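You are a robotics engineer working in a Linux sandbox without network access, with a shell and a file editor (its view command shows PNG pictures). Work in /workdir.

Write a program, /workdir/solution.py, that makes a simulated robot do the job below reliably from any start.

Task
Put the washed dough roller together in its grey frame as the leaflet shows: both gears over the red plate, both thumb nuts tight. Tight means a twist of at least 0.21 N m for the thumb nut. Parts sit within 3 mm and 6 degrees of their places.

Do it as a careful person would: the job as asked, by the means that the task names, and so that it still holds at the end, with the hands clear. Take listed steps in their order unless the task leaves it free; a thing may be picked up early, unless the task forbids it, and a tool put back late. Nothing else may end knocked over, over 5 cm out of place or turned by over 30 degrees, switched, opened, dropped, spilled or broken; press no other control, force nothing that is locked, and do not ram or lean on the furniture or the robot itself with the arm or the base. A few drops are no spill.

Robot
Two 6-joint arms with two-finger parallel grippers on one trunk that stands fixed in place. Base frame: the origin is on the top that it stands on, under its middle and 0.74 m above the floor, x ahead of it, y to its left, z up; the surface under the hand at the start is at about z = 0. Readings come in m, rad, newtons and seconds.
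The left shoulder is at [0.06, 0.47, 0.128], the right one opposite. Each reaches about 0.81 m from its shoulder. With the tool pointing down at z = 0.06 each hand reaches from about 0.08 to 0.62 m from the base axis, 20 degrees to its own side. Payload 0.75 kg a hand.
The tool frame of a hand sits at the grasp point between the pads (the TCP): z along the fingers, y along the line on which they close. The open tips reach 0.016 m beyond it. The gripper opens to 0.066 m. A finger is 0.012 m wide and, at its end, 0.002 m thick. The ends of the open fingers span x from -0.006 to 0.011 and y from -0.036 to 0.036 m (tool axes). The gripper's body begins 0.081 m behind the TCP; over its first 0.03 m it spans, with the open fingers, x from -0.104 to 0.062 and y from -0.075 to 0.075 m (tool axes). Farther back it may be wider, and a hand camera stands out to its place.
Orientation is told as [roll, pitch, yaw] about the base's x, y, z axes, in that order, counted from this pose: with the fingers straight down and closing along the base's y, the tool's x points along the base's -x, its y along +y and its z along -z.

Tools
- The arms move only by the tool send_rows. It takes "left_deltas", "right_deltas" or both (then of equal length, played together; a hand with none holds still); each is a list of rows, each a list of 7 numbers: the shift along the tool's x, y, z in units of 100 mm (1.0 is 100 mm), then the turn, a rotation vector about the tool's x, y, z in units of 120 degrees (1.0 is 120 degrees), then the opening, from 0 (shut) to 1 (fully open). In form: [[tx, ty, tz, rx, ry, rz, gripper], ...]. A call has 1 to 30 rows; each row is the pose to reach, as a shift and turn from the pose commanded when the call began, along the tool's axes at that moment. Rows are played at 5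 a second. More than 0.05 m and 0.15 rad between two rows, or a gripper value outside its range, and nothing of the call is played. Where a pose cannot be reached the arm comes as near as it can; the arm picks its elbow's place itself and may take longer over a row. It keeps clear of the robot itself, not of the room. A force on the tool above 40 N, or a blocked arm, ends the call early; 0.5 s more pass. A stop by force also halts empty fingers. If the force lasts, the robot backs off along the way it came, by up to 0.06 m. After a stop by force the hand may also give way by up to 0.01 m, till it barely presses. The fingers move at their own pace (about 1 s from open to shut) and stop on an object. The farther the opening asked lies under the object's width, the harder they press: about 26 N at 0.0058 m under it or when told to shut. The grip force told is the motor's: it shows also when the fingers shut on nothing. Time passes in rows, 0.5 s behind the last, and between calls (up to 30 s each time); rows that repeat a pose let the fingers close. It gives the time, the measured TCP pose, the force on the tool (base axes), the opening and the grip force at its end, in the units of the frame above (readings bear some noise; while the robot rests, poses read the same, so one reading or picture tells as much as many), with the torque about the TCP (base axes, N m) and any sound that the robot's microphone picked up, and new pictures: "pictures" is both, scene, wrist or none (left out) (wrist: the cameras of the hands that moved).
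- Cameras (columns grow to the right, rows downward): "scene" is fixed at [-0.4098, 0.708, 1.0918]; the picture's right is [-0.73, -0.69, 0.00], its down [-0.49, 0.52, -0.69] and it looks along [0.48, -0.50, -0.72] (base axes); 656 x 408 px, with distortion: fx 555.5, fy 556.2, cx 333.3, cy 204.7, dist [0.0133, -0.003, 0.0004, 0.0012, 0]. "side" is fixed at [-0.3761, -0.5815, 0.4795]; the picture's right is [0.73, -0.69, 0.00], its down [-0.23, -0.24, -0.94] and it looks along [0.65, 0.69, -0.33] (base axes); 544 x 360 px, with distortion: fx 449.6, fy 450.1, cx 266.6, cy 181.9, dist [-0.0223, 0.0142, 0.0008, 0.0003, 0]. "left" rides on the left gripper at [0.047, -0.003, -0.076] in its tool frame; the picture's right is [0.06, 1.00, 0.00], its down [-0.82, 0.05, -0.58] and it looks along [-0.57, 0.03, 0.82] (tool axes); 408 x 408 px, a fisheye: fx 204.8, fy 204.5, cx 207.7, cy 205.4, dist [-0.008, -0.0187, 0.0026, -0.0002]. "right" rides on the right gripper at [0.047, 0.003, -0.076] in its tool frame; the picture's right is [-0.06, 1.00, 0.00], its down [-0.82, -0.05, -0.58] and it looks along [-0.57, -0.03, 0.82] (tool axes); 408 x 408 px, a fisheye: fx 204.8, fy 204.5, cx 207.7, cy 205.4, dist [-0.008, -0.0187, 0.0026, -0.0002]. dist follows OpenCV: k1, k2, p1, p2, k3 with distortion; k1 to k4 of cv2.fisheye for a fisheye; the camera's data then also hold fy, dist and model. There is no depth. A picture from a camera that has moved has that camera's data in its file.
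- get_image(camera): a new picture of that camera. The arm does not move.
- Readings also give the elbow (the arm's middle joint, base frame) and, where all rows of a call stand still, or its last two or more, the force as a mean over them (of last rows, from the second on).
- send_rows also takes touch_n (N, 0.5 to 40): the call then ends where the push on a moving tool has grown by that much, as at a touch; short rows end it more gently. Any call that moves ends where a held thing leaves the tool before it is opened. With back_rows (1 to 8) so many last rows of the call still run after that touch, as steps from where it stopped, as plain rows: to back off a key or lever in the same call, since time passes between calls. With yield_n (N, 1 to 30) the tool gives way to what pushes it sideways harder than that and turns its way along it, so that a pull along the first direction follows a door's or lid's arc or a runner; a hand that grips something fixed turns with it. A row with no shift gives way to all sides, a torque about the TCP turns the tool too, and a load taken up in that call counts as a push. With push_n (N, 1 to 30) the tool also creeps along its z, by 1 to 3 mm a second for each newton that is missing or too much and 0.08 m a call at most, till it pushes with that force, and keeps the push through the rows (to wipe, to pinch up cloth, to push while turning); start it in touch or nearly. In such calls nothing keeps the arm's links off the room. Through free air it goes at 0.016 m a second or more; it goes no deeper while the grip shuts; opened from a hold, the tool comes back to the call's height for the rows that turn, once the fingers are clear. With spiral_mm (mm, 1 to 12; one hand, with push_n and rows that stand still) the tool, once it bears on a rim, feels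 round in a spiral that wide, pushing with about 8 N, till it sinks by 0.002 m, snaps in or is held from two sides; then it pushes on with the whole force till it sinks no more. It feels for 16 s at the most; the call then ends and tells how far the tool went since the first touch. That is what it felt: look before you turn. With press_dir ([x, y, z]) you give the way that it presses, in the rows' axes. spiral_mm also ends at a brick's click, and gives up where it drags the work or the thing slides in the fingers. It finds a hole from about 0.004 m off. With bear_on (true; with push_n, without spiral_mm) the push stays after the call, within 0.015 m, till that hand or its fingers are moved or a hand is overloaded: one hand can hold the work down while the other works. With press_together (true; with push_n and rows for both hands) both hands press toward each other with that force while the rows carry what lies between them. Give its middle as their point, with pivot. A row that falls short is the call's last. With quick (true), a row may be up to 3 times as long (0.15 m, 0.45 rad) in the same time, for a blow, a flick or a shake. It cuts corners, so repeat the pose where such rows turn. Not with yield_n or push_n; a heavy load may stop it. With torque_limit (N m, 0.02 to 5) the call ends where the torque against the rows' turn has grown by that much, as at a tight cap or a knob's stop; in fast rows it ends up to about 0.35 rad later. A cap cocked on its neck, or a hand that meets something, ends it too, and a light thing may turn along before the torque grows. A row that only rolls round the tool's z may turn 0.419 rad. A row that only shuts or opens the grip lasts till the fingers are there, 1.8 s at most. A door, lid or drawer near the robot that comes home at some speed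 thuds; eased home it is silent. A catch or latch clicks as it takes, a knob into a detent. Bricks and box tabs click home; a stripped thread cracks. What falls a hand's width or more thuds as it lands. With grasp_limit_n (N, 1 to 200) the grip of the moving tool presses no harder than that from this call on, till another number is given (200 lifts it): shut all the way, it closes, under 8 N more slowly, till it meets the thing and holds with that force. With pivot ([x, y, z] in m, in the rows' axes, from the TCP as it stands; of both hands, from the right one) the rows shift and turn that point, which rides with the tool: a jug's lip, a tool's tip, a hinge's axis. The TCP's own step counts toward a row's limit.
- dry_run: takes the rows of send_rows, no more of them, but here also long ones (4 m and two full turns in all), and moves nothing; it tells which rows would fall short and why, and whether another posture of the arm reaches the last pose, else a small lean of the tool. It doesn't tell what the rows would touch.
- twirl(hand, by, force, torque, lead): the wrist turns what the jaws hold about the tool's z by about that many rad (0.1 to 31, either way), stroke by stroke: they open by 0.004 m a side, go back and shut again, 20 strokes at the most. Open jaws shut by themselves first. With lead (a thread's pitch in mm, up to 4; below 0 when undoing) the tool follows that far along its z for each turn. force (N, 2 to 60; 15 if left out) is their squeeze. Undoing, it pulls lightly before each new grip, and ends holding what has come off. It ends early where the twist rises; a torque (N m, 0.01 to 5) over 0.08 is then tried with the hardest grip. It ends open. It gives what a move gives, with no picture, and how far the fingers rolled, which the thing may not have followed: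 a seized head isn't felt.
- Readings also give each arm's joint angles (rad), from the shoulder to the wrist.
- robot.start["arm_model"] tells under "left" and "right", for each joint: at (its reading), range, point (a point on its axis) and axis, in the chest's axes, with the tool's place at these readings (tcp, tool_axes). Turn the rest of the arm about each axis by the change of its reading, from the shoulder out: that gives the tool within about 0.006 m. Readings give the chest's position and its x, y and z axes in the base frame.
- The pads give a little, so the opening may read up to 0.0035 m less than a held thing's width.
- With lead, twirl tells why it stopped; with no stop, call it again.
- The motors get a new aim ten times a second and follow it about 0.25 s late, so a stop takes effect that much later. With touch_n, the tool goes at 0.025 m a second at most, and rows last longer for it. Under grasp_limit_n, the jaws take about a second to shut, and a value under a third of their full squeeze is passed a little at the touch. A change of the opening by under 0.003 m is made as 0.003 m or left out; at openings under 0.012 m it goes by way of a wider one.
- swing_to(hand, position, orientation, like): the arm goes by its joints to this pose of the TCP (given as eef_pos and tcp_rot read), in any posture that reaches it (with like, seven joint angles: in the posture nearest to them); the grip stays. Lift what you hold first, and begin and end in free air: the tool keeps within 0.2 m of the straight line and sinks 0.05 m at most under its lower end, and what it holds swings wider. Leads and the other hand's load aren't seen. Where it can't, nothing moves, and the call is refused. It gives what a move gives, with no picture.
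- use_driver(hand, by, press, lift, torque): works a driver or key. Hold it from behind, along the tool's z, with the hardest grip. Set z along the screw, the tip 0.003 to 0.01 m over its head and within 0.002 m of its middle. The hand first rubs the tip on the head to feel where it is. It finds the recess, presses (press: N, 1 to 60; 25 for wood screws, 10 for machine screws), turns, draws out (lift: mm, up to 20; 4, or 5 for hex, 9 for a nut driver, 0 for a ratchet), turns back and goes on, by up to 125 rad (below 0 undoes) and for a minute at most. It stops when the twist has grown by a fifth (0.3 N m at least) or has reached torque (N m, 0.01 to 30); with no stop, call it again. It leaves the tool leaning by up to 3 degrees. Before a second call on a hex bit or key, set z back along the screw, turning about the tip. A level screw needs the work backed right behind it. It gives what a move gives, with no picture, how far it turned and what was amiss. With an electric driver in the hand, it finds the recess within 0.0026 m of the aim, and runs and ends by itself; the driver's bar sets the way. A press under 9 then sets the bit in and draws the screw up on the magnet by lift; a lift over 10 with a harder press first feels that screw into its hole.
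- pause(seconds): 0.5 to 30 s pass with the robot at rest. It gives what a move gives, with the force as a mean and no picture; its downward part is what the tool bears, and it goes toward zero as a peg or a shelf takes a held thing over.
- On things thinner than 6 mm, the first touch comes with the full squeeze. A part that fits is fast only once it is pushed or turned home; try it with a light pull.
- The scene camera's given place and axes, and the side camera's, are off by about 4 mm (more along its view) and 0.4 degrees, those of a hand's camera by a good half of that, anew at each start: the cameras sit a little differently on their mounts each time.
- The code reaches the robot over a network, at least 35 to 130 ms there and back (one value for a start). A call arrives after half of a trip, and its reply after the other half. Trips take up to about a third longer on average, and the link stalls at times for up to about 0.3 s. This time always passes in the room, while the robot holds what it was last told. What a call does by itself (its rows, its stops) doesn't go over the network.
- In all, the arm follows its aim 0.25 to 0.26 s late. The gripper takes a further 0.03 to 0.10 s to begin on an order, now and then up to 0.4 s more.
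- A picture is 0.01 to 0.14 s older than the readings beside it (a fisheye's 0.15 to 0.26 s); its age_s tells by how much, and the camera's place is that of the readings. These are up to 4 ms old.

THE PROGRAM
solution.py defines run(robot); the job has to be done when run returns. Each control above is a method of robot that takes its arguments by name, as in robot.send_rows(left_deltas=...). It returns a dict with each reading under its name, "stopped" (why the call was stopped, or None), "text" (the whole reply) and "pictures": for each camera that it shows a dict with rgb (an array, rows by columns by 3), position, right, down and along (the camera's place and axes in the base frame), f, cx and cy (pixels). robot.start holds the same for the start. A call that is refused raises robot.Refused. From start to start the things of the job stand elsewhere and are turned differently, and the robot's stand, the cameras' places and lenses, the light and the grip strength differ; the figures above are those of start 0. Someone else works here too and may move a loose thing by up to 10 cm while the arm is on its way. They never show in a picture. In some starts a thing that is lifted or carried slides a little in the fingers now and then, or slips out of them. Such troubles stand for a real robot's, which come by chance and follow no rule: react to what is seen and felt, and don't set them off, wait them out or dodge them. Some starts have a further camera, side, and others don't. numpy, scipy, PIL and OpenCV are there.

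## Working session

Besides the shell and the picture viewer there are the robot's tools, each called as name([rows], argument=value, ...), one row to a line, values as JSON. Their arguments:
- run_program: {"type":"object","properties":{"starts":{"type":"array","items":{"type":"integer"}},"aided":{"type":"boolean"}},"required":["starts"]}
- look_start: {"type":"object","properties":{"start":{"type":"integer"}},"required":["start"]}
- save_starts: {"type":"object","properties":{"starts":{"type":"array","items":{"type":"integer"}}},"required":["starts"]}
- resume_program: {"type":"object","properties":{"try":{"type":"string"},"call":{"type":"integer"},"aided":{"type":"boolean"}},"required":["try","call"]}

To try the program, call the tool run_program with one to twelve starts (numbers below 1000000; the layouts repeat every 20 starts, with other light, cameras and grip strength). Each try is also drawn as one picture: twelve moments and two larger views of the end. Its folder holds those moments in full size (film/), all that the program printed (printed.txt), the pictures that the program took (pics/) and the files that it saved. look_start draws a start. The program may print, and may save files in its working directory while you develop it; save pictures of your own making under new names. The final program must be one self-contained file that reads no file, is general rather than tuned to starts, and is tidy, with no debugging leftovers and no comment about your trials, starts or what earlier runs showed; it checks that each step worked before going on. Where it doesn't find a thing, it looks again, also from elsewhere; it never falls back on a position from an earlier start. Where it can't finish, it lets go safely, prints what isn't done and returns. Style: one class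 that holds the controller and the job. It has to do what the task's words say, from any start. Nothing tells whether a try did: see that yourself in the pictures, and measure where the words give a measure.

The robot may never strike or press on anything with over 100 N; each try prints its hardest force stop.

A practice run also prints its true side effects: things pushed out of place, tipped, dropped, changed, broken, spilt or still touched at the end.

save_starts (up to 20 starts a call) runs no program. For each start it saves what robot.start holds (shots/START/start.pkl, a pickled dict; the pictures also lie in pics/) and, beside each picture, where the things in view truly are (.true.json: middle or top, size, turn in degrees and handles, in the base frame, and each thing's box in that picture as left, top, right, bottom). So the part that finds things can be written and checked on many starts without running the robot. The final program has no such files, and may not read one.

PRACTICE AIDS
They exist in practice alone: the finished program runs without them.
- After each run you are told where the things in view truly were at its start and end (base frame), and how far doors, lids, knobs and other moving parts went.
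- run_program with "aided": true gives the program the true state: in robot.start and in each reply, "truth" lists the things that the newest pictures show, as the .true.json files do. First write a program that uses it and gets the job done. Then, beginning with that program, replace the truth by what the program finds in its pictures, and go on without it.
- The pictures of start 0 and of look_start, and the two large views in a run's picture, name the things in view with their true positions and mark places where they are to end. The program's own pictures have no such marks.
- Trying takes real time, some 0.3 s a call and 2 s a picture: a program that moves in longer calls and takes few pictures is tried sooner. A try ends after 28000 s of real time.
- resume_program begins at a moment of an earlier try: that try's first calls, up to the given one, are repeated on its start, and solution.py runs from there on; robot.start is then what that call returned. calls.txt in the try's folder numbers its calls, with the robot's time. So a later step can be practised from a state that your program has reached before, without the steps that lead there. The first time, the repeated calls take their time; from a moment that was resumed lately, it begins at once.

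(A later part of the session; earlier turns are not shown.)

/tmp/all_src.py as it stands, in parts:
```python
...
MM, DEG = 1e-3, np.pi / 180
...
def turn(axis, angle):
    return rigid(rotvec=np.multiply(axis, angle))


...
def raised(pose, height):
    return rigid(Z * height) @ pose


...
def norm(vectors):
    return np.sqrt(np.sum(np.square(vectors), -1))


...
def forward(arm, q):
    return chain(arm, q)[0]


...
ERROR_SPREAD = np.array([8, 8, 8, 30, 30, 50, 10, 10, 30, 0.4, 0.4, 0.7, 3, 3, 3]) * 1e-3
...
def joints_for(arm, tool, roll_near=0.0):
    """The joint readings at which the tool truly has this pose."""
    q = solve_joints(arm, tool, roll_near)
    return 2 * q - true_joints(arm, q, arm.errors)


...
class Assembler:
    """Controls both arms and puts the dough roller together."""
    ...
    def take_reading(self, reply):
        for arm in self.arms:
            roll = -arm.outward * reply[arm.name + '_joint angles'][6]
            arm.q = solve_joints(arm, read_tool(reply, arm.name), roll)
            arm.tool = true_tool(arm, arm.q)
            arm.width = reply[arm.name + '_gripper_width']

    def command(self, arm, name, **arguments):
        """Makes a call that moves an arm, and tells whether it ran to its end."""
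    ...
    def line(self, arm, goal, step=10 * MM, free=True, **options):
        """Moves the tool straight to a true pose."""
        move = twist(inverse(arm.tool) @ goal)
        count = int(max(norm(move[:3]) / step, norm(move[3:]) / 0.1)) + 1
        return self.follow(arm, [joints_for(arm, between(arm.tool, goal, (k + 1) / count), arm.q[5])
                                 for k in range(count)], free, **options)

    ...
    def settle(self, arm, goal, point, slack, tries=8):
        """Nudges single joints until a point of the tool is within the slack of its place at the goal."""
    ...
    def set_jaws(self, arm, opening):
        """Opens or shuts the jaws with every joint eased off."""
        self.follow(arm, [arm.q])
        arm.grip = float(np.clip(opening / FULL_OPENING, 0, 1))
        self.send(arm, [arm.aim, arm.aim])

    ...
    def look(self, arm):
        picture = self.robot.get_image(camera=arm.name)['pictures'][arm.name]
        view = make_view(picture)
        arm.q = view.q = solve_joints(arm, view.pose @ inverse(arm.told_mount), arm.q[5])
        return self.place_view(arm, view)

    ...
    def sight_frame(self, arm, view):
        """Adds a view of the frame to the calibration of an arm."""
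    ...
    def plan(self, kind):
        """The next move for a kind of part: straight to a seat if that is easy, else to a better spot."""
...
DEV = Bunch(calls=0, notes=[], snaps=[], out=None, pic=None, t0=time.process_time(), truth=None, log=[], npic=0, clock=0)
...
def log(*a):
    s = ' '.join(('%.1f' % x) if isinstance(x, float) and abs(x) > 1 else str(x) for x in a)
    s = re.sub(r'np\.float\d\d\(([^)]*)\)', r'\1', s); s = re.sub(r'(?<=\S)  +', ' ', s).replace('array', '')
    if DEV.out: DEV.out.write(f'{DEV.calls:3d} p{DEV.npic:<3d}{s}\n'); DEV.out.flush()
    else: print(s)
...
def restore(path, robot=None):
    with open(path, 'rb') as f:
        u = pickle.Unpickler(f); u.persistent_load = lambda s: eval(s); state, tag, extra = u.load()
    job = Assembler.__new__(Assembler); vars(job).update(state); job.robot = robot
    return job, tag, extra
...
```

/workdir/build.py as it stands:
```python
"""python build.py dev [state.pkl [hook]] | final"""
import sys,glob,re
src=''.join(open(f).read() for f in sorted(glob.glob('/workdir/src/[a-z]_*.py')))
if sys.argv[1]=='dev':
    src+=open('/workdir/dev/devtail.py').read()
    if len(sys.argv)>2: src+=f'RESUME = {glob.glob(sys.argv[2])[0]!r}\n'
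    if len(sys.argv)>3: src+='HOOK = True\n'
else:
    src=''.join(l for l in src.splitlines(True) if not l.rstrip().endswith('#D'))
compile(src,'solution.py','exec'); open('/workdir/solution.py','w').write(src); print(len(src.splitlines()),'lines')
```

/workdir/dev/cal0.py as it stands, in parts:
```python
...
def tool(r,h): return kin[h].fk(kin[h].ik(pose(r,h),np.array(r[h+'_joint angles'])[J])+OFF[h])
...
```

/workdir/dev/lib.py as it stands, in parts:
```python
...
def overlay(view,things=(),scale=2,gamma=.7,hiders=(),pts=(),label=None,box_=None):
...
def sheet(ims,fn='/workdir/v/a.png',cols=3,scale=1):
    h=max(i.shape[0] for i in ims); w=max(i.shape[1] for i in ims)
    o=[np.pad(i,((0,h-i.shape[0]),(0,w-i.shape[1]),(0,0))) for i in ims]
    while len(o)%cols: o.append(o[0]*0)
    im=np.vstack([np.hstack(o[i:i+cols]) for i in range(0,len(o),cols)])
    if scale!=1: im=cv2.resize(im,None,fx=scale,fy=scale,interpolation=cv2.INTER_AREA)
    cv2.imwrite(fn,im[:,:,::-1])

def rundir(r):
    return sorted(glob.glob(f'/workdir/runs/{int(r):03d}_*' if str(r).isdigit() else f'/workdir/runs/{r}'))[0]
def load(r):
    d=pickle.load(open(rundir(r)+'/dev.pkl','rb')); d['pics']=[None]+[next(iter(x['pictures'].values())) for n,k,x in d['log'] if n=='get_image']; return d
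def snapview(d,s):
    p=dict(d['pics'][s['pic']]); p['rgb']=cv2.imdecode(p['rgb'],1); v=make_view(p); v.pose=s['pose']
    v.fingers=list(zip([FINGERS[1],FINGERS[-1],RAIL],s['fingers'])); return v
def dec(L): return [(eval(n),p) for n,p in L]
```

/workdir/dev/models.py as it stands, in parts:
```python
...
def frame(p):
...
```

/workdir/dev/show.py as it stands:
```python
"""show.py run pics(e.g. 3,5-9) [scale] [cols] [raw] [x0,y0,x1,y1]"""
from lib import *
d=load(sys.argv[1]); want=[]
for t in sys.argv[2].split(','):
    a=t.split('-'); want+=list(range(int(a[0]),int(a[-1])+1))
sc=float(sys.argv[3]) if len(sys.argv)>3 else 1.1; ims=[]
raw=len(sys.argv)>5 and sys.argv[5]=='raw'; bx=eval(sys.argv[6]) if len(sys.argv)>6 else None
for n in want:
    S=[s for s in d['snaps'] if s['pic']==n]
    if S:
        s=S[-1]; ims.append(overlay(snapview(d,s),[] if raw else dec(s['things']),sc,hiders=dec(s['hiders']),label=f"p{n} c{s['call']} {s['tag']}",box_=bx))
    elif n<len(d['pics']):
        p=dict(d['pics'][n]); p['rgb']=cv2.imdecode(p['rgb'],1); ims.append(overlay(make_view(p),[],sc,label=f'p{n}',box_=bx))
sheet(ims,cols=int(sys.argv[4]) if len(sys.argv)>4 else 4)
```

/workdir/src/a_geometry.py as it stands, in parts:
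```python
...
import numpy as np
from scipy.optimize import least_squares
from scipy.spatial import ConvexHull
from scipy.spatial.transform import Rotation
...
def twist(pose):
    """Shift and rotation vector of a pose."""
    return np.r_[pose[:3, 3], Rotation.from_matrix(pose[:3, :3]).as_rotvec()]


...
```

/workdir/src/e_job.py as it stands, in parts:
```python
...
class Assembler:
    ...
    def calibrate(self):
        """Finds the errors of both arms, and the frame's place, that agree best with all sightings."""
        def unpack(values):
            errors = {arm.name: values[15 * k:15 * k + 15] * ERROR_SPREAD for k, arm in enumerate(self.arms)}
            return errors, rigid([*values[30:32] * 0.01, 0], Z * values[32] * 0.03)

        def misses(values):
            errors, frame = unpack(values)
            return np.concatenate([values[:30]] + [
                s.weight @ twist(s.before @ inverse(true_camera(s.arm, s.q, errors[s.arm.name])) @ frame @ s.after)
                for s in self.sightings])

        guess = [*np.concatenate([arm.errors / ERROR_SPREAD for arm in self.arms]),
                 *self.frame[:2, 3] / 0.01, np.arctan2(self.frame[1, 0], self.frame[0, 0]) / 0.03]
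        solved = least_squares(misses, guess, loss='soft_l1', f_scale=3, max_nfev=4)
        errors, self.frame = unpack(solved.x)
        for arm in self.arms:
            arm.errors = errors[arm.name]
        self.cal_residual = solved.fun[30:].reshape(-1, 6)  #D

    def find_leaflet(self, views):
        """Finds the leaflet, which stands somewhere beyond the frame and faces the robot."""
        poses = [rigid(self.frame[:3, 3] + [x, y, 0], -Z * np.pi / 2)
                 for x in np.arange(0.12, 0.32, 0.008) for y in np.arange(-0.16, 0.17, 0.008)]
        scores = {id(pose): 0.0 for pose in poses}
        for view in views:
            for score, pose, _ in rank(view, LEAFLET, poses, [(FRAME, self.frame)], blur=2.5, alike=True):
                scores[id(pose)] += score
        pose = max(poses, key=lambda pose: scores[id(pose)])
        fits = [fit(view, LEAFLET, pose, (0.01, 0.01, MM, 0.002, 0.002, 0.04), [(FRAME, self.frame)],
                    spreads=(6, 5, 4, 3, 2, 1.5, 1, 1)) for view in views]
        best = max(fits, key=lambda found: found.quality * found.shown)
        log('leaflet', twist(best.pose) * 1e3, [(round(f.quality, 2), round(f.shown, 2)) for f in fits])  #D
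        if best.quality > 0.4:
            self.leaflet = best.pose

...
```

```bash
cd /workdir && grep "sight" runs/008_start17/log.txt | cut -c1-200; cd dev && python - <<'E'
from lib import *
d=load('008_start17')
ims=[]
for s in d['snaps']:
    if s['tag']=='sight' and s['pic'] in (1,2,3,4,10,11,12,13):
        ims.append(overlay(snapview(d,s),dec(s['things']),1.0,label=f"p{s['pic']}"))
sheet(ims,cols=4)
print([ (t['name'],t['centre']) for t in d['log'][0][2]['truth'] if 'frame' in t['name']])
E
```

```text
  5 p1    sight right (0.74, 1.0, ([-13.9, 20.1, -7.6, -80.4, -53.3, 111.3]))
  7 p2    sight right (0.75, 0.99, ([-19.7, 24.8, -4.1, -72.6, -69. , 12. ]))
  9 p3    sight right (0.76, 0.99, ([-18.9, 24.3, -4.8, -60.1, -74.7, 11.8]))
 11 p4    sight right (0.37, 0.8, ([-0.6, 1.3, 4.2, -8.2, -4.6, 14.6]))
 13 p5    sight right (0.36, 0.98, ([ 2.3, -1.4, -2. , -12.4, -11.3, 14.3]))
 15 p6    sight right (0.38, 0.47, ([ -1.8, -2.1, -0.3, -15.7, -22. , 3.7]))
 17 p7    sight right (0.31, 1.0, ([ 0.6, 1.4, 5.5, -13.3, 4.4, 3.2]))
 19 p8    sight right (0.0, 0.0, ([ 0., 0., 0., 0., 0., 0.]))
 21 p9    sight right (0.59, 0.88, ([-8.2, 1.6, -4.7, -5. , -8.8, 17.8]))
 24 p10   sight left (0.69, 1.0, ([ -1.5, -10. , -3.6, 38.4, -20.1, -45.6]))
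 26 p11   sight left (0.69, 1.0, ([-16.3, -0.2, -2.5, -3.7, -28.7, 14.7]))
 28 p12   sight left (0.68, 0.8, ([-15.5, -2. , -1.3, -4.1, -29.8, 8.2]))
 30 p13   sight left (0.69, 0.85, ([-13.6, -2.7, -1.6, 0.8, -23.2, 13.5]))
 32 p14   sight left (0.64, 1.0, ([-13.8, -0.7, -2. , 1.4, -22.5, 7.6]))
 34 p15   sight left (0.67, 0.56, ([ -8.2, -2.3, -1.7, 9.1, -12.1, 4.6]))
 36 p16   sight left (0.67, 1.0, ([-14.4, 3.2, -0.4, 7.5, -21.1, 7.3]))
 38 p17   sight left (0.0, 0.0, ([ 0., 0., 0., 0., 0., 0.]))
 40 p18   sight left (0.69, 0.93, ([-15.2, 0.7, -0.8, 3.5, -31.6, 13.6]))
[]
```

View /workdir/v/a.png

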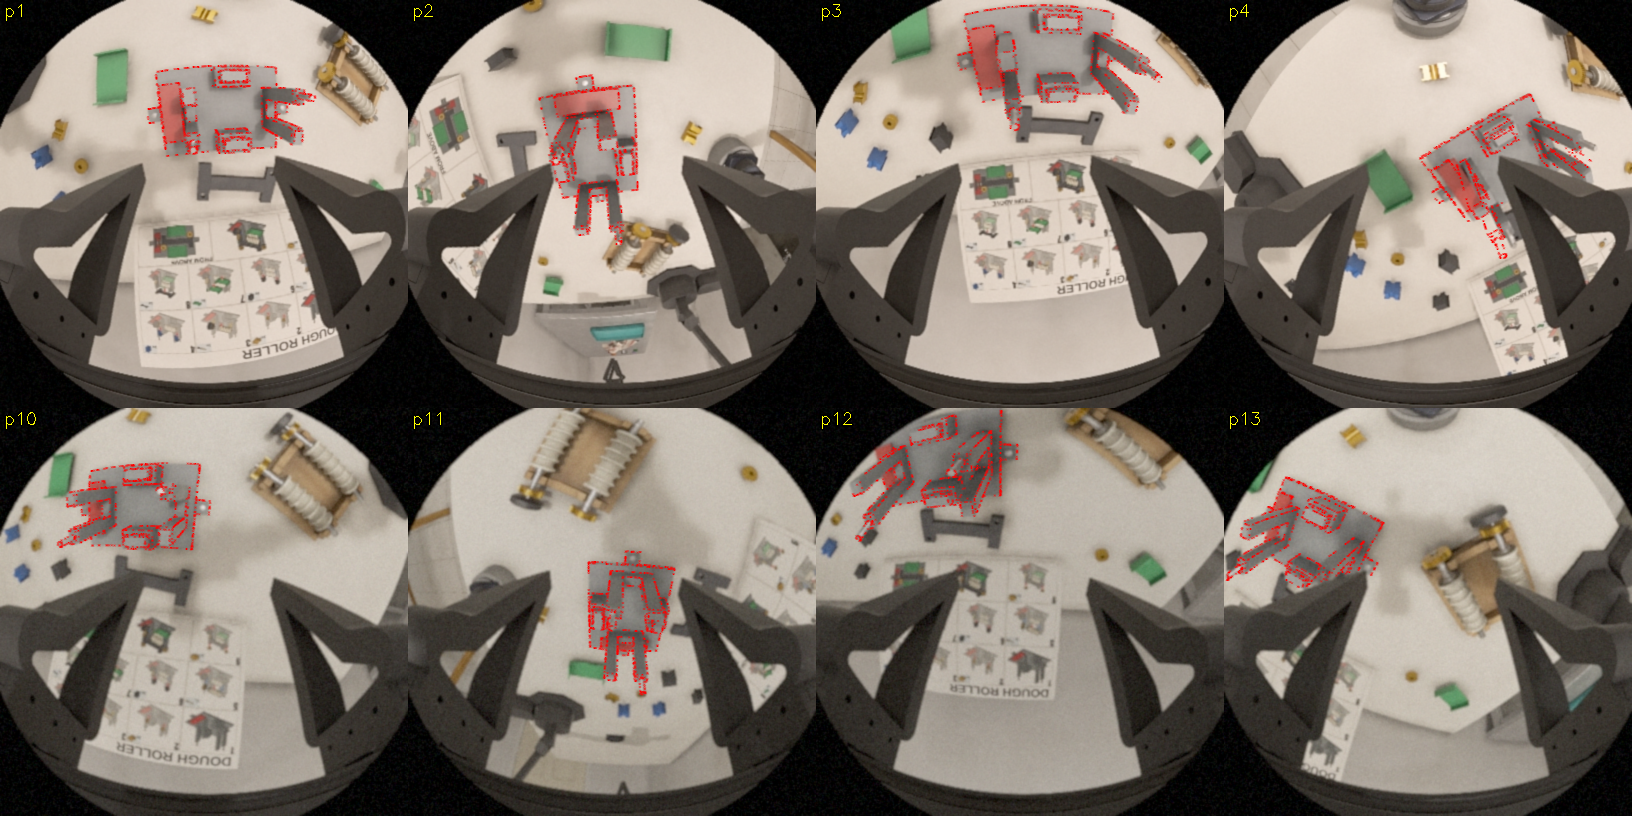

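```bash
cd /workdir && python - <<'E'
import re
p='src/e_job.py'; s=open(p).read()
old=s[s.index("        guess = [*np.concatenate([arm.errors / ERROR_SPREAD"):s.index("    def find_leaflet")]
new='''        values = np.r_[np.concatenate([arm.errors / ERROR_SPREAD for arm in self.arms]),
                       self.frame[:2, 3] / 0.01, np.arctan2(self.frame[1, 0], self.frame[0, 0]) / 0.03]
        for tolerance in (1e3, 10, 3, 3):
            now = misses(values)
            slopes = np.transpose([misses(values + step) - now for step in np.eye(33) * 1e-4]) / 1e-4
            weights = (1 + (now / tolerance) ** 2) ** -0.25
            values -= np.linalg.lstsq(slopes * weights[:, None], now * weights, rcond=None)[0]
        errors, self.frame = unpack(values)
        for arm in self.arms:
            arm.errors = errors[arm.name]
        self.cal_residual = misses(values)[30:].reshape(-1, 6)  #D

'''
s=s.replace(old,new); open(p,'w').write(s)
p='src/a_geometry.py'; s=open(p).read(); s=s.replace("from scipy.optimize import least_squares\n",""); open(p,'w').write(s)
E
cd dev && python - <<'E'
from lib import *
for r in ('008_start17','008_start0','008_start10','008_start16'):
    f=sorted(glob.glob(rundir(r)+'/state_*_plan.pkl'),key=lambda f:int(f.split('_')[-2]))[0]
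    job,_,_=restore(f)
    print(r,'old',twist(job.frame)*1e3,np.sqrt((job.cal_residual**2).mean(1)))
    for a in job.arms: a.errors=np.zeros(15)
    t=time.time(); job.calibrate(); print(time.time()-t)
    print('new',twist(job.frame)*1e3,np.sqrt((job.cal_residual**2).mean(1)))
    for a in job.arms: print(a.errors*1e3)
E
```

```text
008_start17 old [  288.45   -33.65     0.      -0.      -0.   -1584.22] [ 12.88  11.85  11.38  12.41   7.2    5.93   6.84   4.81   4.39   2.45   4.99   6.03]
0.313082218170166
new [  270.11   -30.65     0.      -0.      -0.   -1582.3 ] [ 2.89  1.93  1.07  9.88  1.36  0.45  0.64  0.61  0.75  1.25  0.37  0.83]
[ -8.68 -22.73  14.04  83.2  -17.22  33.8    3.23   9.64   2.07  -0.19  -0.27   0.42  -4.6    0.08   0.77]
[  4.67 -14.96   5.26 -25.57 -16.35 -40.01   4.67   2.62  -4.71   0.35   0.     0.04   3.88  -1.09  -2.11]
008_start0 old [  274.09    18.8      0.      -0.      -0.   -1572.65] [ 0.42  0.65  0.38  0.45  0.66  0.67  0.48  0.35  0.45  0.42  0.66  0.6   0.5   0.66  0.46  0.46]
0.4185957908630371
new [  274.09    18.8      0.      -0.      -0.   -1572.65] [ 0.42  0.65  0.38  0.45  0.66  0.67  0.48  0.35  0.45  0.42  0.66  0.6   0.5   0.66  0.46  0.46]
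[  7.22   1.74  -0.17 -29.38 -15.04  50.67  -2.16  -0.84  -3.2    0.14  -0.11   0.04  -1.98   1.75   0.97]
[  5.34   0.61   0.68 -22.73 -22.39  -8.97   2.84   1.46   2.96   0.19  -0.05  -0.32  -2.38   0.63  -0.2 ]
008_start10 old [  272.01   -83.56     0.       0.       0.   -1554.2 ] [ 0.66  1.03  0.68  5.16  0.91  0.69  1.19  0.72  0.59  0.41  1.22  0.63]
0.31534910202026367
new [  272.04   -83.59     0.       0.       0.   -1554.14] [ 0.66  1.05  0.69  5.14  0.92  0.69  1.19  0.72  0.59  0.41  1.22  0.63]
[ 16.37  -2.78  11.27 -43.9  -21.92  27.44  -3.6    5.85  -7.37   0.27   0.24   0.68  -5.44   3.63   1.65]
[ 25.21  -3.47  -6.61 -51.62  26.71  99.82   1.11  -4.06   6.4    0.3    0.11   0.24  -0.9   -2.51  -2.38]
008_start16 old [  218.86    18.9      0.      -0.      -0.   -1586.68] [ 0.35  0.89  0.58  0.45  0.65  0.78  0.62  0.75  0.4   0.75  0.58  0.46  0.43  0.43  0.42  1.01]
0.42650389671325684
new [  218.86    18.9      0.      -0.      -0.   -1586.68] [ 0.35  0.89  0.58  0.45  0.65  0.78  0.62  0.75  0.4   0.75  0.58  0.46  0.43  0.43  0.42  1.01]
[-23.72  -3.39  -0.36  21.1   45.61  23.71   0.25  -0.97  -1.36  -0.01  -0.01   0.19  -0.61   1.27   1.04]
[-19.18  -7.15   3.61  10.8  -35.17  -7.6    4.04   2.56   0.6    0.11  -0.12  -0.02  -1.97   0.56  -0.  ]
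```

```bash
cd /workdir/dev && cat >> lib.py <<'E'

def unpack_reply(r):
    return dict(r,pictures={c:dict(p,rgb=cv2.imdecode(p['rgb'],1)) for c,p in r['pictures'].items()})
class Tape:
    """gives recorded pictures"""
    def __init__(s,d): s.start=unpack_reply(d['log'][0][2]); s.next=None
    def get_image(s,camera): return unpack_reply(s.next)
def replay_view(job,d,pic):
    """the view number pic as look() would give it"""
    n=0
    for name,k,r in d['log']:
        if name=='get_image':
            n+=1
            if n==pic:
                arm=[a for a in job.arms if a.name==k['camera']][0]; job.robot=Tape(d); job.robot.next=r
                return arm,job.look(arm)
        elif 'left_eef_pos' in r: job.take_reading(r)
E
cat > t20.py <<'E'
from lib import *
for r in sys.argv[1:]:
    d=load(r); job=Assembler(Tape(d)); print(r)
    for pic in range(1,19):
        arm,v=replay_view(job,d,pic); job.sight_frame(arm,v)
    print(twist(job.frame)*1e3,np.sqrt((job.cal_residual**2).mean(1)))
    for a in job.arms: print(a.errors*1e3)
E
python t20.py 008_start17 008_start10
```

```text
008_start17
  sight right (0.74, 1.0, ([-13.93, 20.15, -7.61, -80.41, -53.27, 111.28]))
  sight right (0.76, 0.99, ([-1.51, -0.84, -1.96, 2.06, -7.62, -2.77]))
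  sight right (0.76, 0.99, ([-0.64, -1.2 , 0.08, -0.9 , 3.13, 2.57]))
  sight right (0.76, 0.82, ([ 0.13, -0.31, 0.3 , -0.91, 2.19, -2.26]))
  sight right (0.71, 1.0, ([ 0.24, 1.05, 1.38, -2.74, 0.61, -4.11]))
  sight right (0.75, 0.64, ([-1.32, 1.06, 1.42, 0.43, -1.6 , -3.67]))
  sight right (0.7, 0.98, ([-0.98, -1.01, 2.19, -0.34, -7.8 , -1.83]))
  sight right (0.0, 0.0, ([ 0., 0., 0., 0., 0., 0.]))
  sight right (0.75, 0.9, ([-1.12, -0.02, 0.41, 1.83, -5.77, 2.48]))
  sight left (0.69, 1.0, ([ -1.55, -10. , -3.59, 38.36, -20.08, -45.64]))
  sight left (0.69, 1.0, ([ 1.2 , -0.69, -1.68, -1.6 , 7.66, -3.71]))
  sight left (0.68, 0.8, ([ 1.59, -0.81, -0.04, 14.09, 2.93, 4.38]))
  sight left (0.69, 0.85, ([ 0.03, -0.94, -0.22, -0.32, -0.22, 2.65]))
  sight left (0.64, 1.0, ([-2.07, -1.83, -2.82, -1.68, -2.07, 0.95]))
  sight left (0.69, 0.57, ([-0.4 , -1.71, 0.15, -0.76, 1.22, -1.89]))
  sight left (0.67, 1.0, ([-2.39, -1.36, 0.7 , -3.4 , -6.18, 1.95]))
  sight left (0.0, 0.0, ([ 0., 0., 0., 0., 0., 0.]))
  sight left (0.7, 0.94, ([-1.03, 0.04, 1.98, -0.1 , -5.09, 0.11]))
[  274.34   -27.1      0.       0.       0.   -1568.82] [ 0.99  0.76  0.73  0.33  0.83  1.    0.84  0.7   1.21  0.68  0.86  0.47  0.72  0.68  0.72  0.77]
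[-25.04 -12.58   1.58  89.09 -19.63   0.72   6.08  -0.55  -4.25  -0.53  -0.23   0.12  -0.66   3.48   4.18]
[ 16.28 -13.34   4.76 -26.94 -11.92 -39.53   2.16   1.87  -5.09   0.54  -0.06  -0.21   4.18  -1.46  -2.97]
008_start10
  sight right (0.76, 1.0, ([ 8.92, -5.66, 3.92, 10.22, 51.85, 139.86]))
  sight right (0.73, 1.0, ([-0.47, 0.92, 0.1 , -1.71, -5.81, 0.12]))
  sight right (0.76, 0.81, ([ -0.6 , 1.06, 0.05, -12.81, -0.14, -0.25]))
  sight right (0.75, 0.9, ([-0.32, 1.07, 0.71, 2.6 , 1.08, -2.98]))
  sight right (0.73, 1.0, ([-1.41, 0.21, -0.86, -1.17, -0.05, -2.36]))
  sight right (0.78, 0.76, ([ 0.49, -0.45, 0.75, -0.37, 2.79, 1.27]))
  sight right (0.73, 0.9, ([-0.64, -0.45, 0.42, -0.9 , -4.28, 1.41]))
  sight right (0.0, 0.0, ([ 0., 0., 0., 0., 0., 0.]))
  sight right (0.76, 0.69, ([-0.33, 0.03, -0.6 , 0.92, -0.47, 1.53]))
  sight left (0.7, 1.0, ([-26.82, -17.29, -7.24, 20.39, -47.84, 100.9 ]))
  sight left (0.7, 1.0, ([-4.36, -1.59, -1.56, 5.6 , -8.57, 4.25]))
  sight left (0.7, 0.66, ([-1.31, -0.32, -1.32, 3.21, -1.52, 7.05]))
  sight left (0.72, 0.85, ([ 0.79, -0.46, 1.06, -0.43, 0.9 , 1.7 ]))
  sight left (0.68, 1.0, ([-1.78, -2. , -0.26, 3.36, -3.18, 4.35]))
  sight left (0.71, 0.31, ([-2.24, -3.3 , -0.39, 0.65, -4.09, 5.31]))
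  sight left (0.7, 1.0, ([-0.04, 1.87, 2.91, -1.36, -8.02, 2.25]))
  sight left (0.0, 0.0, ([ 0., 0., 0., 0., 0., 0.]))
  sight left (0.75, 0.78, ([-0.28, -0.9 , 1.63, 0.04, -2.44, -1.34]))
[  269.78   -81.52     0.       0.       0.   -1560.96] [ 0.46  0.67  0.31  0.5   0.52  0.39  0.4   0.26  0.64  1.07  0.81  0.39  0.66  1.01  0.58]
[ 24.03  -2.29   3.6  -46.23 -18.64  37.54   4.34   2.09   0.69  -0.09  -0.06   0.38  -4.62   1.16   1.28]
[ 25.52 -10.35  -0.24 -52.11  24.97 106.25   2.54  -1.25  -1.95   0.54  -0.03   0.07  -0.58  -1.77  -2.56]
```

```bash
cd /workdir && cat > dev/hook.py <<'E'
def hook(job, tag, plan):
    arm = plan.pick.arm; R = job.robot
    def tq():
        r = DEV.log[-1][2]; return np.array(r[arm.name + '_torque']) @ forward(arm, arm.q)[:3, 2], np.array(r[arm.name + '_ft_force'])
    def nut():
        v = job.look(arm); T = [t for t in DEV.log[-1][2]['truth'] if 'nut' in t['name']]
        t = min(T, key=lambda t: norm(np.array(t['centre']) - arm.tool[:3, 3])); log('   NUT', {k: v for k, v in t.items() if k not in ('box', 'size', 'name')})
    def roll(to, rate, **opt):
        n = int(abs(to - arm.aim[5]) / rate) + 1; total = to - arm.aim[5]
        rows = [[0, 0, 0, 0, 0, total * min(k + 1, n) / n / (120 * DEG), arm.grip] for k in range(n + 1)]
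        arm.aim = arm.aim + np.eye(6)[5] * total
        ok = job.command(arm, 'send_rows', **{arm.name + '_deltas': rows}, **opt)
        t, f = tq(); log('  roll to %.2f q %.3f lag %.0f torque %.3f' % (to, arm.q[5], (arm.aim[5] - arm.q[5]) * 1e3, t), 'F', f, 'p', (arm.tool[:3, 3] - home[:3, 3]) / MM, 'w', arm.width / MM)
        return ok, t
    home = arm.tool.copy(); nut()
    height = 0; done = False
    for stroke in range(12):
        q0 = arm.q[5]
        while arm.aim[5] < 2.89 and not done:
            ok, t = roll(min(2.9, arm.aim[5] + (2 if stroke < 5 else 0.6)), 0.3 if stroke < 5 else 0.15)
            if abs(t) > 0.2: done = True
        if done: break
        height -= (arm.q[5] - q0) / 2 / np.pi * 1.25 * MM
        job.set_jaws(arm, 0.042)
        roll(-2.9, 0.4)
        goal = raised(home, height); q = joints_for(arm, goal, arm.q[5]); goal = goal @ turn(Z, arm.q[5] - q[5])
        job.settle(arm, goal, np.zeros(3), [0.7 * MM] * 2 + [1.2 * MM] + [DEG] * 2 + [5 * DEG], 4)
        nut()
        job.set_jaws(arm, 0)
    nut()
    for k in range(6):
        roll(min(3.05, arm.aim[5] + 0.1), 0.05); nut()
    job.set_jaws(arm, 0.042); nut()
    job.line(arm, raised(arm.tool, 0.04))
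E
python build.py dev 'runs/008_start0/state_317_screw.pkl' hook; sed -n 316,319p runs/008_start0/calls.txt | cut -c1-200
```

```text
1485 lines
316 580.3 s send_rows
317 582.4 s send_rows
318 648.3 s twirl
319 680.4 s twirl
```

resume_program(try="008_start0", call=317, aided=true)

```text
start 0: the program ran to its end; ended at 582 s after 0 calls; force stops 0; side effects: roller nut1 is still touched; picture: runs/009_start0/film.png
truly, at the start (base frame, m): lower bearing block middle [0.151, 0.135, 0.009], turned 105.0 degrees; lower bearing block middle [0.443, -0.132, 0.009], turned 74.0 degrees; middle bearing block middle [0.109, -0.023, 0.021], turned -29.0 degrees; middle bearing block middle [0.127, -0.113, 0.021], turned 94.0 degrees; upper bearing block middle [0.138, 0.071, 0.019], turned 54.0 degrees; upper bearing block middle [0.512, -0.27, 0.019], turned 116.0 degrees; handwheel roller middle [0.142, 0.269, 0.036], turned -76.0 degrees; plain roller middle [0.227, 0.299, 0.036], turned -76.0 degrees; dough chute middle [0.396, 0.149, 0.017], turned -129.0 degrees; dough chute middle [0.35, -0.195, 0.017], turned -93.0 degrees; bridge bar middle [0.412, -0.015, 0.006], turned -87.0 degrees; thumb nut middle [0.599, 0.288, 0.008], turned 32.0 degrees; thumb nut middle [0.188, -0.162, 0.008], turned 17.0 degrees; dough roller leaflet middle [0.577, 0.006, 0.133], turned -90.0 degrees; roller rest middle [0.181, 0.294, 0.02], turned -76.0 degrees
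truly, at the end (base frame, m): lower bearing block middle [0.27, 0.085, 0.039], turned -90.0 degrees; lower bearing block middle [0.27, -0.045, 0.039], turned 90.0 degrees; middle bearing block middle [0.27, 0.085, 0.069], turned -90.0 degrees; middle bearing block middle [0.27, -0.045, 0.069], turned -90.0 degrees; upper bearing block middle [0.27, 0.085, 0.108], turned -90.0 degrees; upper bearing block middle [0.27, -0.045, 0.108], turned 90.0 degrees; handwheel roller middle [0.271, 0.005, 0.048], turned -90.0 degrees; plain roller middle [0.27, 0.014, 0.089], turned -90.0 degrees; dough chute middle [0.217, 0.02, 0.063], turned 91.0 degrees; dough chute middle [0.323, 0.02, 0.063], turned 90.0 degrees; bridge bar middle [0.27, 0.021, 0.134], turned -90.0 degrees; thumb nut middle [0.599, 0.288, 0.008], turned 32.0 degrees; thumb nut middle [0.297, -0.045, 0.156], turned -158.0 degrees; dough roller leaflet middle [0.577, 0.006, 0.133], turned -90.0 degrees; roller rest middle [0.184, 0.294, 0.02], turned -76.0 degrees
on.py", line 1472, in run
    job, tag, extra = restore(RESUME, robot); DEV.calls = int(os.path.basename(RESUME).split('_')[1]); job.take_reading(robot.start)
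                      ~~~~~~~^^^^^^^^^^^^^^^
  File "solution.py", line 1440, in restore
    with open(path, 'rb') as f:
         ~~~~^^^^^^^^^^^^
FileNotFoundError: [Errno 2] No such file or directory: 'runs/008_start0/state_317_screw.pkl'

calls 0 pics 0 cpu 0
```

```bash
cd /workdir && sed -i "s|glob.glob(sys.argv\[2\])\[0\]|os.path.abspath(glob.glob(sys.argv[2])[0])|; s|import sys,glob,re|import sys,glob,re,os|" build.py && python build.py dev 'runs/008_start0/state_317_screw.pkl' hook
```

```text
1485 lines
```

resume_program(try="008_start0", call=317, aided=true)

```text
start 0: the program ran to its end; ended at 736 s after 104 calls; force stops 0; side effects: none; picture: runs/010_start0/film.png
truly, at the start (base frame, m): lower bearing block middle [0.151, 0.135, 0.009], turned 105.0 degrees; lower bearing block middle [0.443, -0.132, 0.009], turned 74.0 degrees; middle bearing block middle [0.109, -0.023, 0.021], turned -29.0 degrees; middle bearing block middle [0.127, -0.113, 0.021], turned 94.0 degrees; upper bearing block middle [0.138, 0.071, 0.019], turned 54.0 degrees; upper bearing block middle [0.512, -0.27, 0.019], turned 116.0 degrees; handwheel roller middle [0.142, 0.269, 0.036], turned -76.0 degrees; plain roller middle [0.227, 0.299, 0.036], turned -76.0 degrees; dough chute middle [0.396, 0.149, 0.017], turned -129.0 degrees; dough chute middle [0.35, -0.195, 0.017], turned -93.0 degrees; bridge bar middle [0.412, -0.015, 0.006], turned -87.0 degrees; thumb nut middle [0.599, 0.288, 0.008], turned 32.0 degrees; thumb nut middle [0.188, -0.162, 0.008], turned 17.0 degrees; dough roller leaflet middle [0.577, 0.006, 0.133], turned -90.0 degrees; roller rest middle [0.181, 0.294, 0.02], turned -76.0 degrees
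truly, at the end (base frame, m): lower bearing block middle [0.27, 0.085, 0.039], turned -90.0 degrees; lower bearing block middle [0.27, -0.045, 0.039], turned 90.0 degrees; middle bearing block middle [0.27, 0.085, 0.069], turned -90.0 degrees; middle bearing block middle [0.27, -0.045, 0.069], turned -90.0 degrees; upper bearing block middle [0.27, 0.085, 0.108], turned -90.0 degrees; upper bearing block middle [0.27, -0.045, 0.108], turned 90.0 degrees; handwheel roller middle [0.271, 0.005, 0.048], turned -90.0 degrees; plain roller middle [0.27, 0.014, 0.089], turned -90.0 degrees; dough chute middle [0.217, 0.02, 0.063], turned 91.0 degrees; dough chute middle [0.323, 0.02, 0.063], turned 90.0 degrees; bridge bar middle [0.27, 0.021, 0.134], turned -90.0 degrees; thumb nut middle [0.599, 0.288, 0.008], turned 32.0 degrees; thumb nut middle [0.297, -0.045, 0.148], turned -162.0 degrees; dough roller leaflet middle [0.577, 0.006, 0.133], turned -90.0 degrees; roller rest middle [0.184, 0.294, 0.02], turned -76.0 degrees
calls 421 pics 15 cpu 1
```

```bash
cd /workdir && cut -c1-260 $(ls -d runs/* | tail -n 1)/log.txt
```

```text
318 p1     NUT {'centre': [0.297, -0.045, 0.156], 'yaw': -158.0, 'tilt': 0, 'foot_top_z': [0.147, 0.164]}
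319 p1    roll to -0.15 q -0.156 lag 8 torque -0.089 F [ 6.5 9. -7.4] p [ 2. 1.3 -0.4] w 27.2
320 p1    roll to 1.85 q 1.845 lag 7 torque -0.093 F [ 13.8 18.8 4.5] p [ 2.4 -1.4 -0.9] w 26.9
321 p1    roll to 2.90 q 2.891 lag 9 torque -0.070 F [ 1.4 1.4 -5.1] p [ 0.7 -1.5 -0.8] w 27.2
324 p1    roll to -2.90 q -2.895 lag -5 torque 0.064 F [ 2.1 1.8 -1.7] p [ 1. -0.7 -1.2] w 42.2
326 p1    settle 2 [-0.2 -0.5 0.1 -0.5 0.3 -0.1]
327 p2     NUT {'centre': [0.297, -0.045, 0.155], 'yaw': -87.0, 'tilt': 0, 'foot_top_z': [0.147, 0.163]}
330 p2    roll to -0.90 q -0.908 lag 10 torque -0.108 F [-1.8 -6.5 -1.9] p [ 1.2 0.3 -0.9] w 27.2
331 p2    roll to 1.10 q 1.089 lag 13 torque -0.070 F [ -7.3 -13.7 -5.8] p [ 2.1 -0.4 -0.8] w 26.9
332 p2    roll to 2.90 q 2.890 lag 10 torque -0.097 F [-0.2 -0.1 -0.6] p [ 1.6 -0.6 -0.8] w 27.2
335 p2    roll to -2.90 q -2.896 lag -4 torque 0.016 F [ 2.1 4.9 -0.5] p [ 2. -0.1 -0.4] w 42.2
338 p2    settle 3 [ 0.1 0. 1. -0.8 -0.4 0.2]
339 p3     NUT {'centre': [0.297, -0.045, 0.153], 'yaw': -42.0, 'tilt': 0, 'foot_top_z': [0.145, 0.161]}
342 p3    roll to -0.90 q -0.910 lag 13 torque -0.092 F [ 2.6 1.5 2. ] p [ 1.9 -1.2 -2.5] w 27.2
343 p3    roll to 1.10 q 1.094 lag 8 torque -0.100 F [-1.8 -1.3 -0.3] p [ 0.5 0.1 -2.5] w 26.9
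344 p3    roll to 2.90 q 2.887 lag 13 torque -0.057 F [ 6.5 7.4 1.1] p [ 2. 0.8 -2.3] w 27.2
347 p3    roll to -2.90 q -2.896 lag -4 torque 0.012 F [-1.8 -1.3 -3.8] p [ 1.6 1.1 -2.8] w 42.2
348 p3    settle 1 [-0. 0.5 -0.2 -0.3 0.2 -0.1]
349 p4     NUT {'centre': [0.297, -0.045, 0.152], 'yaw': 3.0, 'tilt': 0, 'foot_top_z': [0.144, 0.16]}
352 p4    roll to -0.90 q -0.916 lag 16 torque -0.082 F [-1.1 -0.6 -0.6] p [ 1.1 0.8 -2.9] w 27.2
353 p4    roll to 1.10 q 1.092 lag 8 torque -0.101 F [-0.5 -3.9 -0.2] p [ 2.5 -0.5 -2.9] w 26.9
354 p4    roll to 2.90 q 2.897 lag 3 torque -0.073 F [ -5.6 -10.3 -2.6] p [ 0.9 -1.1 -2.7] w 27.2
357 p4    roll to -2.90 q -2.897 lag -3 torque 0.012 F [ 3. 5.4 0.9] p [ 1.2 -0.2 -2.8] w 42.2
360 p4    settle 3 [ 0.2 -0.1 0.6 -0.1 -0.3 0.1]
361 p5     NUT {'centre': [0.297, -0.045, 0.151], 'yaw': 48.0, 'tilt': 0, 'foot_top_z': [0.143, 0.159]}
364 p5    roll to -0.90 q -0.912 lag 14 torque -0.100 F [ 0.4 1.9 -2.3] p [ 0.9 1.4 -4.7] w 27.2
365 p5    roll to 1.10 q 1.090 lag 12 torque -0.090 F [-1.2 -3.8 1. ] p [ 3.1 -0.4 -4.5] w 26.9
366 p5    roll to 2.90 q 2.892 lag 8 torque -0.087 F [ 2.2 1.6 1.7] p [ 1. -1.4 -4.5] w 27.2
369 p5    roll to -2.90 q -2.896 lag -4 torque 0.017 F [-2.1 -3.3 -3.3] p [ 1.4 -0.7 -3.1] w 42.2
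371 p5    settle 2 [-0.5 -0.3 -0.2 0.3 -0. -0.3]
372 p6     NUT {'centre': [0.297, -0.045, 0.15], 'yaw': 93.0, 'tilt': 0, 'foot_top_z': [0.142, 0.158]}
375 p6    roll to -2.30 q -2.313 lag 12 torque -0.100 F [-3.6 -7.9 -1.5] p [ 1.3 -0.1 -5.5] w 28.8
376 p6    roll to -1.70 q -1.713 lag 12 torque -0.091 F [-2.1 -4.2 -0.3] p [ 1.1 0.1 -5.5] w 28.8
377 p6    roll to -1.10 q -1.111 lag 10 torque -0.076 F [ 3.4 4.5 0. ] p [ 1.1 0.6 -5.4] w 28.8
378 p6    roll to -0.50 q -0.509 lag 8 torque -0.088 F [ 2.1 0.8 -1.7] p [ 1.4 0.4 -5.4] w 27.2
379 p6    roll to 0.10 q 0.087 lag 12 torque -0.037 F [ 1.8 3. -0.1] p [ 1.6 0.3 -5.4] w 27.2
380 p6    roll to 0.70 q 0.690 lag 9 torque -0.063 F [ 0. -2. 0.4] p [ 1.8 0.1 -5.5] w 26.9
381 p6    roll to 1.30 q 1.291 lag 8 torque -0.065 F [ 3.2 2.6 -0.5] p [ 1.8 -0.1 -5.5] w 26.9
382 p6    roll to 1.90 q 1.892 lag 7 torque -0.078 F [-1.8 -5.1 1.4] p [ 1.7 -0.2 -5.5] w 27.2
383 p6    roll to 2.50 q 2.489 lag 10 torque -0.087 F [-1.9 -2.2 -0.5] p [ 1.5 -0.2 -5.5] w 27.2
384 p6    roll to 2.90 q 2.892 lag 8 torque -0.093 F [-2. -4.4 -0.4] p [ 1.4 -0.2 -5.5] w 27.2
387 p6    roll to -2.90 q -2.899 lag -1 torque 0.025 F [ 6.7 10. 3. ] p [ 1.5 1.2 -5.5] w 42.2
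391 p6    settle 4 [-0.5 -0.9 0.9 -0.5 -0.2 0.2]
392 p7     NUT {'centre': [0.297, -0.045, 0.149], 'yaw': 138.0, 'tilt': 0, 'foot_top_z': [0.141, 0.157]}
395 p7    roll to -2.30 q -2.308 lag 7 torque -0.064 F [-0.6 -4.9 -0.1] p [ 1.7 -0.2 -6.2] w 28.8
396 p7    roll to -1.70 q -1.707 lag 7 torque -0.096 F [ 3.8 -0.6 1.8] p [ 2.6 -0.8 -6.3] w 27.2
397 p7    roll to -1.10 q -1.108 lag 8 torque -0.083 F [ 3.3 -0.1 2.7] p [ 2.2 -1.4 -6.6] w 27.2
398 p7    roll to -0.50 q -0.510 lag 10 torque -0.098 F [ -4.4 -10.5 -3.3] p [ 1.3 -1.2 -6.7] w 27.2
399 p7    roll to 0.10 q 0.091 lag 8 torque -0.085 F [-4. -6.1 -0.4] p [ 0.8 -0.9 -6.7] w 27.2
400 p7    roll to 0.70 q 0.691 lag 8 torque -0.052 F [-1.6 -1.9 -0.9] p [ 0.6 -0.3 -6.8] w 27.2
401 p7    roll to 1.30 q 1.289 lag 11 torque -0.084 F [ 0.2 -2.5 0.2] p [ 0.6 0.2 -6.7] w 26.9
402 p7    roll to 1.90 q 1.892 lag 8 torque -0.072 F [ 7.7 8.8 2.7] p [ 0.9 0.5 -6.3] w 27.2
403 p7    roll to 2.50 q 2.488 lag 11 torque -0.155 F [-1.5 -3.4 0. ] p [ 1.6 0.9 -6.7] w 27.2
404 p7    roll to 2.90 q 2.870 lag 30 torque -0.425 F [ 3.5 4.1 0. ] p [ 1.9 2.3 -6.6] w 28.2
405 p8     NUT {'centre': [0.297, -0.045, 0.148], 'yaw': -162.0, 'tilt': 0, 'foot_top_z': [0.14, 0.156]}
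406 p8    roll to 3.00 q 2.971 lag 29 torque -0.399 F [ 1.1 -0.9 -0.6] p [ 2.3 2.4 -6.5] w 28.8
407 p9     NUT {'centre': [0.297, -0.045, 0.148], 'yaw': -162.0, 'tilt': 0, 'foot_top_z': [0.14, 0.156]}
408 p9    roll to 3.05 q 3.032 lag 18 torque -0.241 F [ 5.3 6.6 -0.4] p [ 3. 2.7 -6.5] w 28.5
409 p10    NUT {'centre': [0.297, -0.045, 0.148], 'yaw': -162.0, 'tilt': 0, 'foot_top_z': [0.14, 0.156]}
410 p10   roll to 3.05 q 3.033 lag 17 torque -0.243 F [ 5.6 7.8 0.2] p [ 3. 2.7 -6.5] w 28.5
411 p11    NUT {'centre': [0.297, -0.045, 0.148], 'yaw': -162.0, 'tilt': 0, 'foot_top_z': [0.14, 0.156]}
412 p11   roll to 3.05 q 3.033 lag 17 torque -0.230 F [ 5.8 7.2 -0.4] p [ 3. 2.7 -6.5] w 28.5
413 p12    NUT {'centre': [0.297, -0.045, 0.148], 'yaw': -162.0, 'tilt': 0, 'foot_top_z': [0.14, 0.156]}
414 p12   roll to 3.05 q 3.035 lag 15 torque -0.198 F [ 6.2 8.6 -0.7] p [ 3. 2.7 -6.5] w 28.5
415 p13    NUT {'centre': [0.297, -0.045, 0.148], 'yaw': -162.0, 'tilt': 0, 'foot_top_z': [0.14, 0.156]}
416 p13   roll to 3.05 q 3.035 lag 15 torque -0.208 F [ 4.8 7.7 0.4] p [ 3. 2.7 -6.5] w 28.5
417 p14    NUT {'centre': [0.297, -0.045, 0.148], 'yaw': -162.0, 'tilt': 0, 'foot_top_z': [0.14, 0.156]}
420 p15    NUT {'centre': [0.297, -0.045, 0.148], 'yaw': -162.0, 'tilt': 0, 'foot_top_z': [0.14, 0.156]}
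```

```bash
cd /workdir/dev && python show.py 10 2,4,7,15 3.5 4 raw 150,100,270,230
```

```text
(no output)
```

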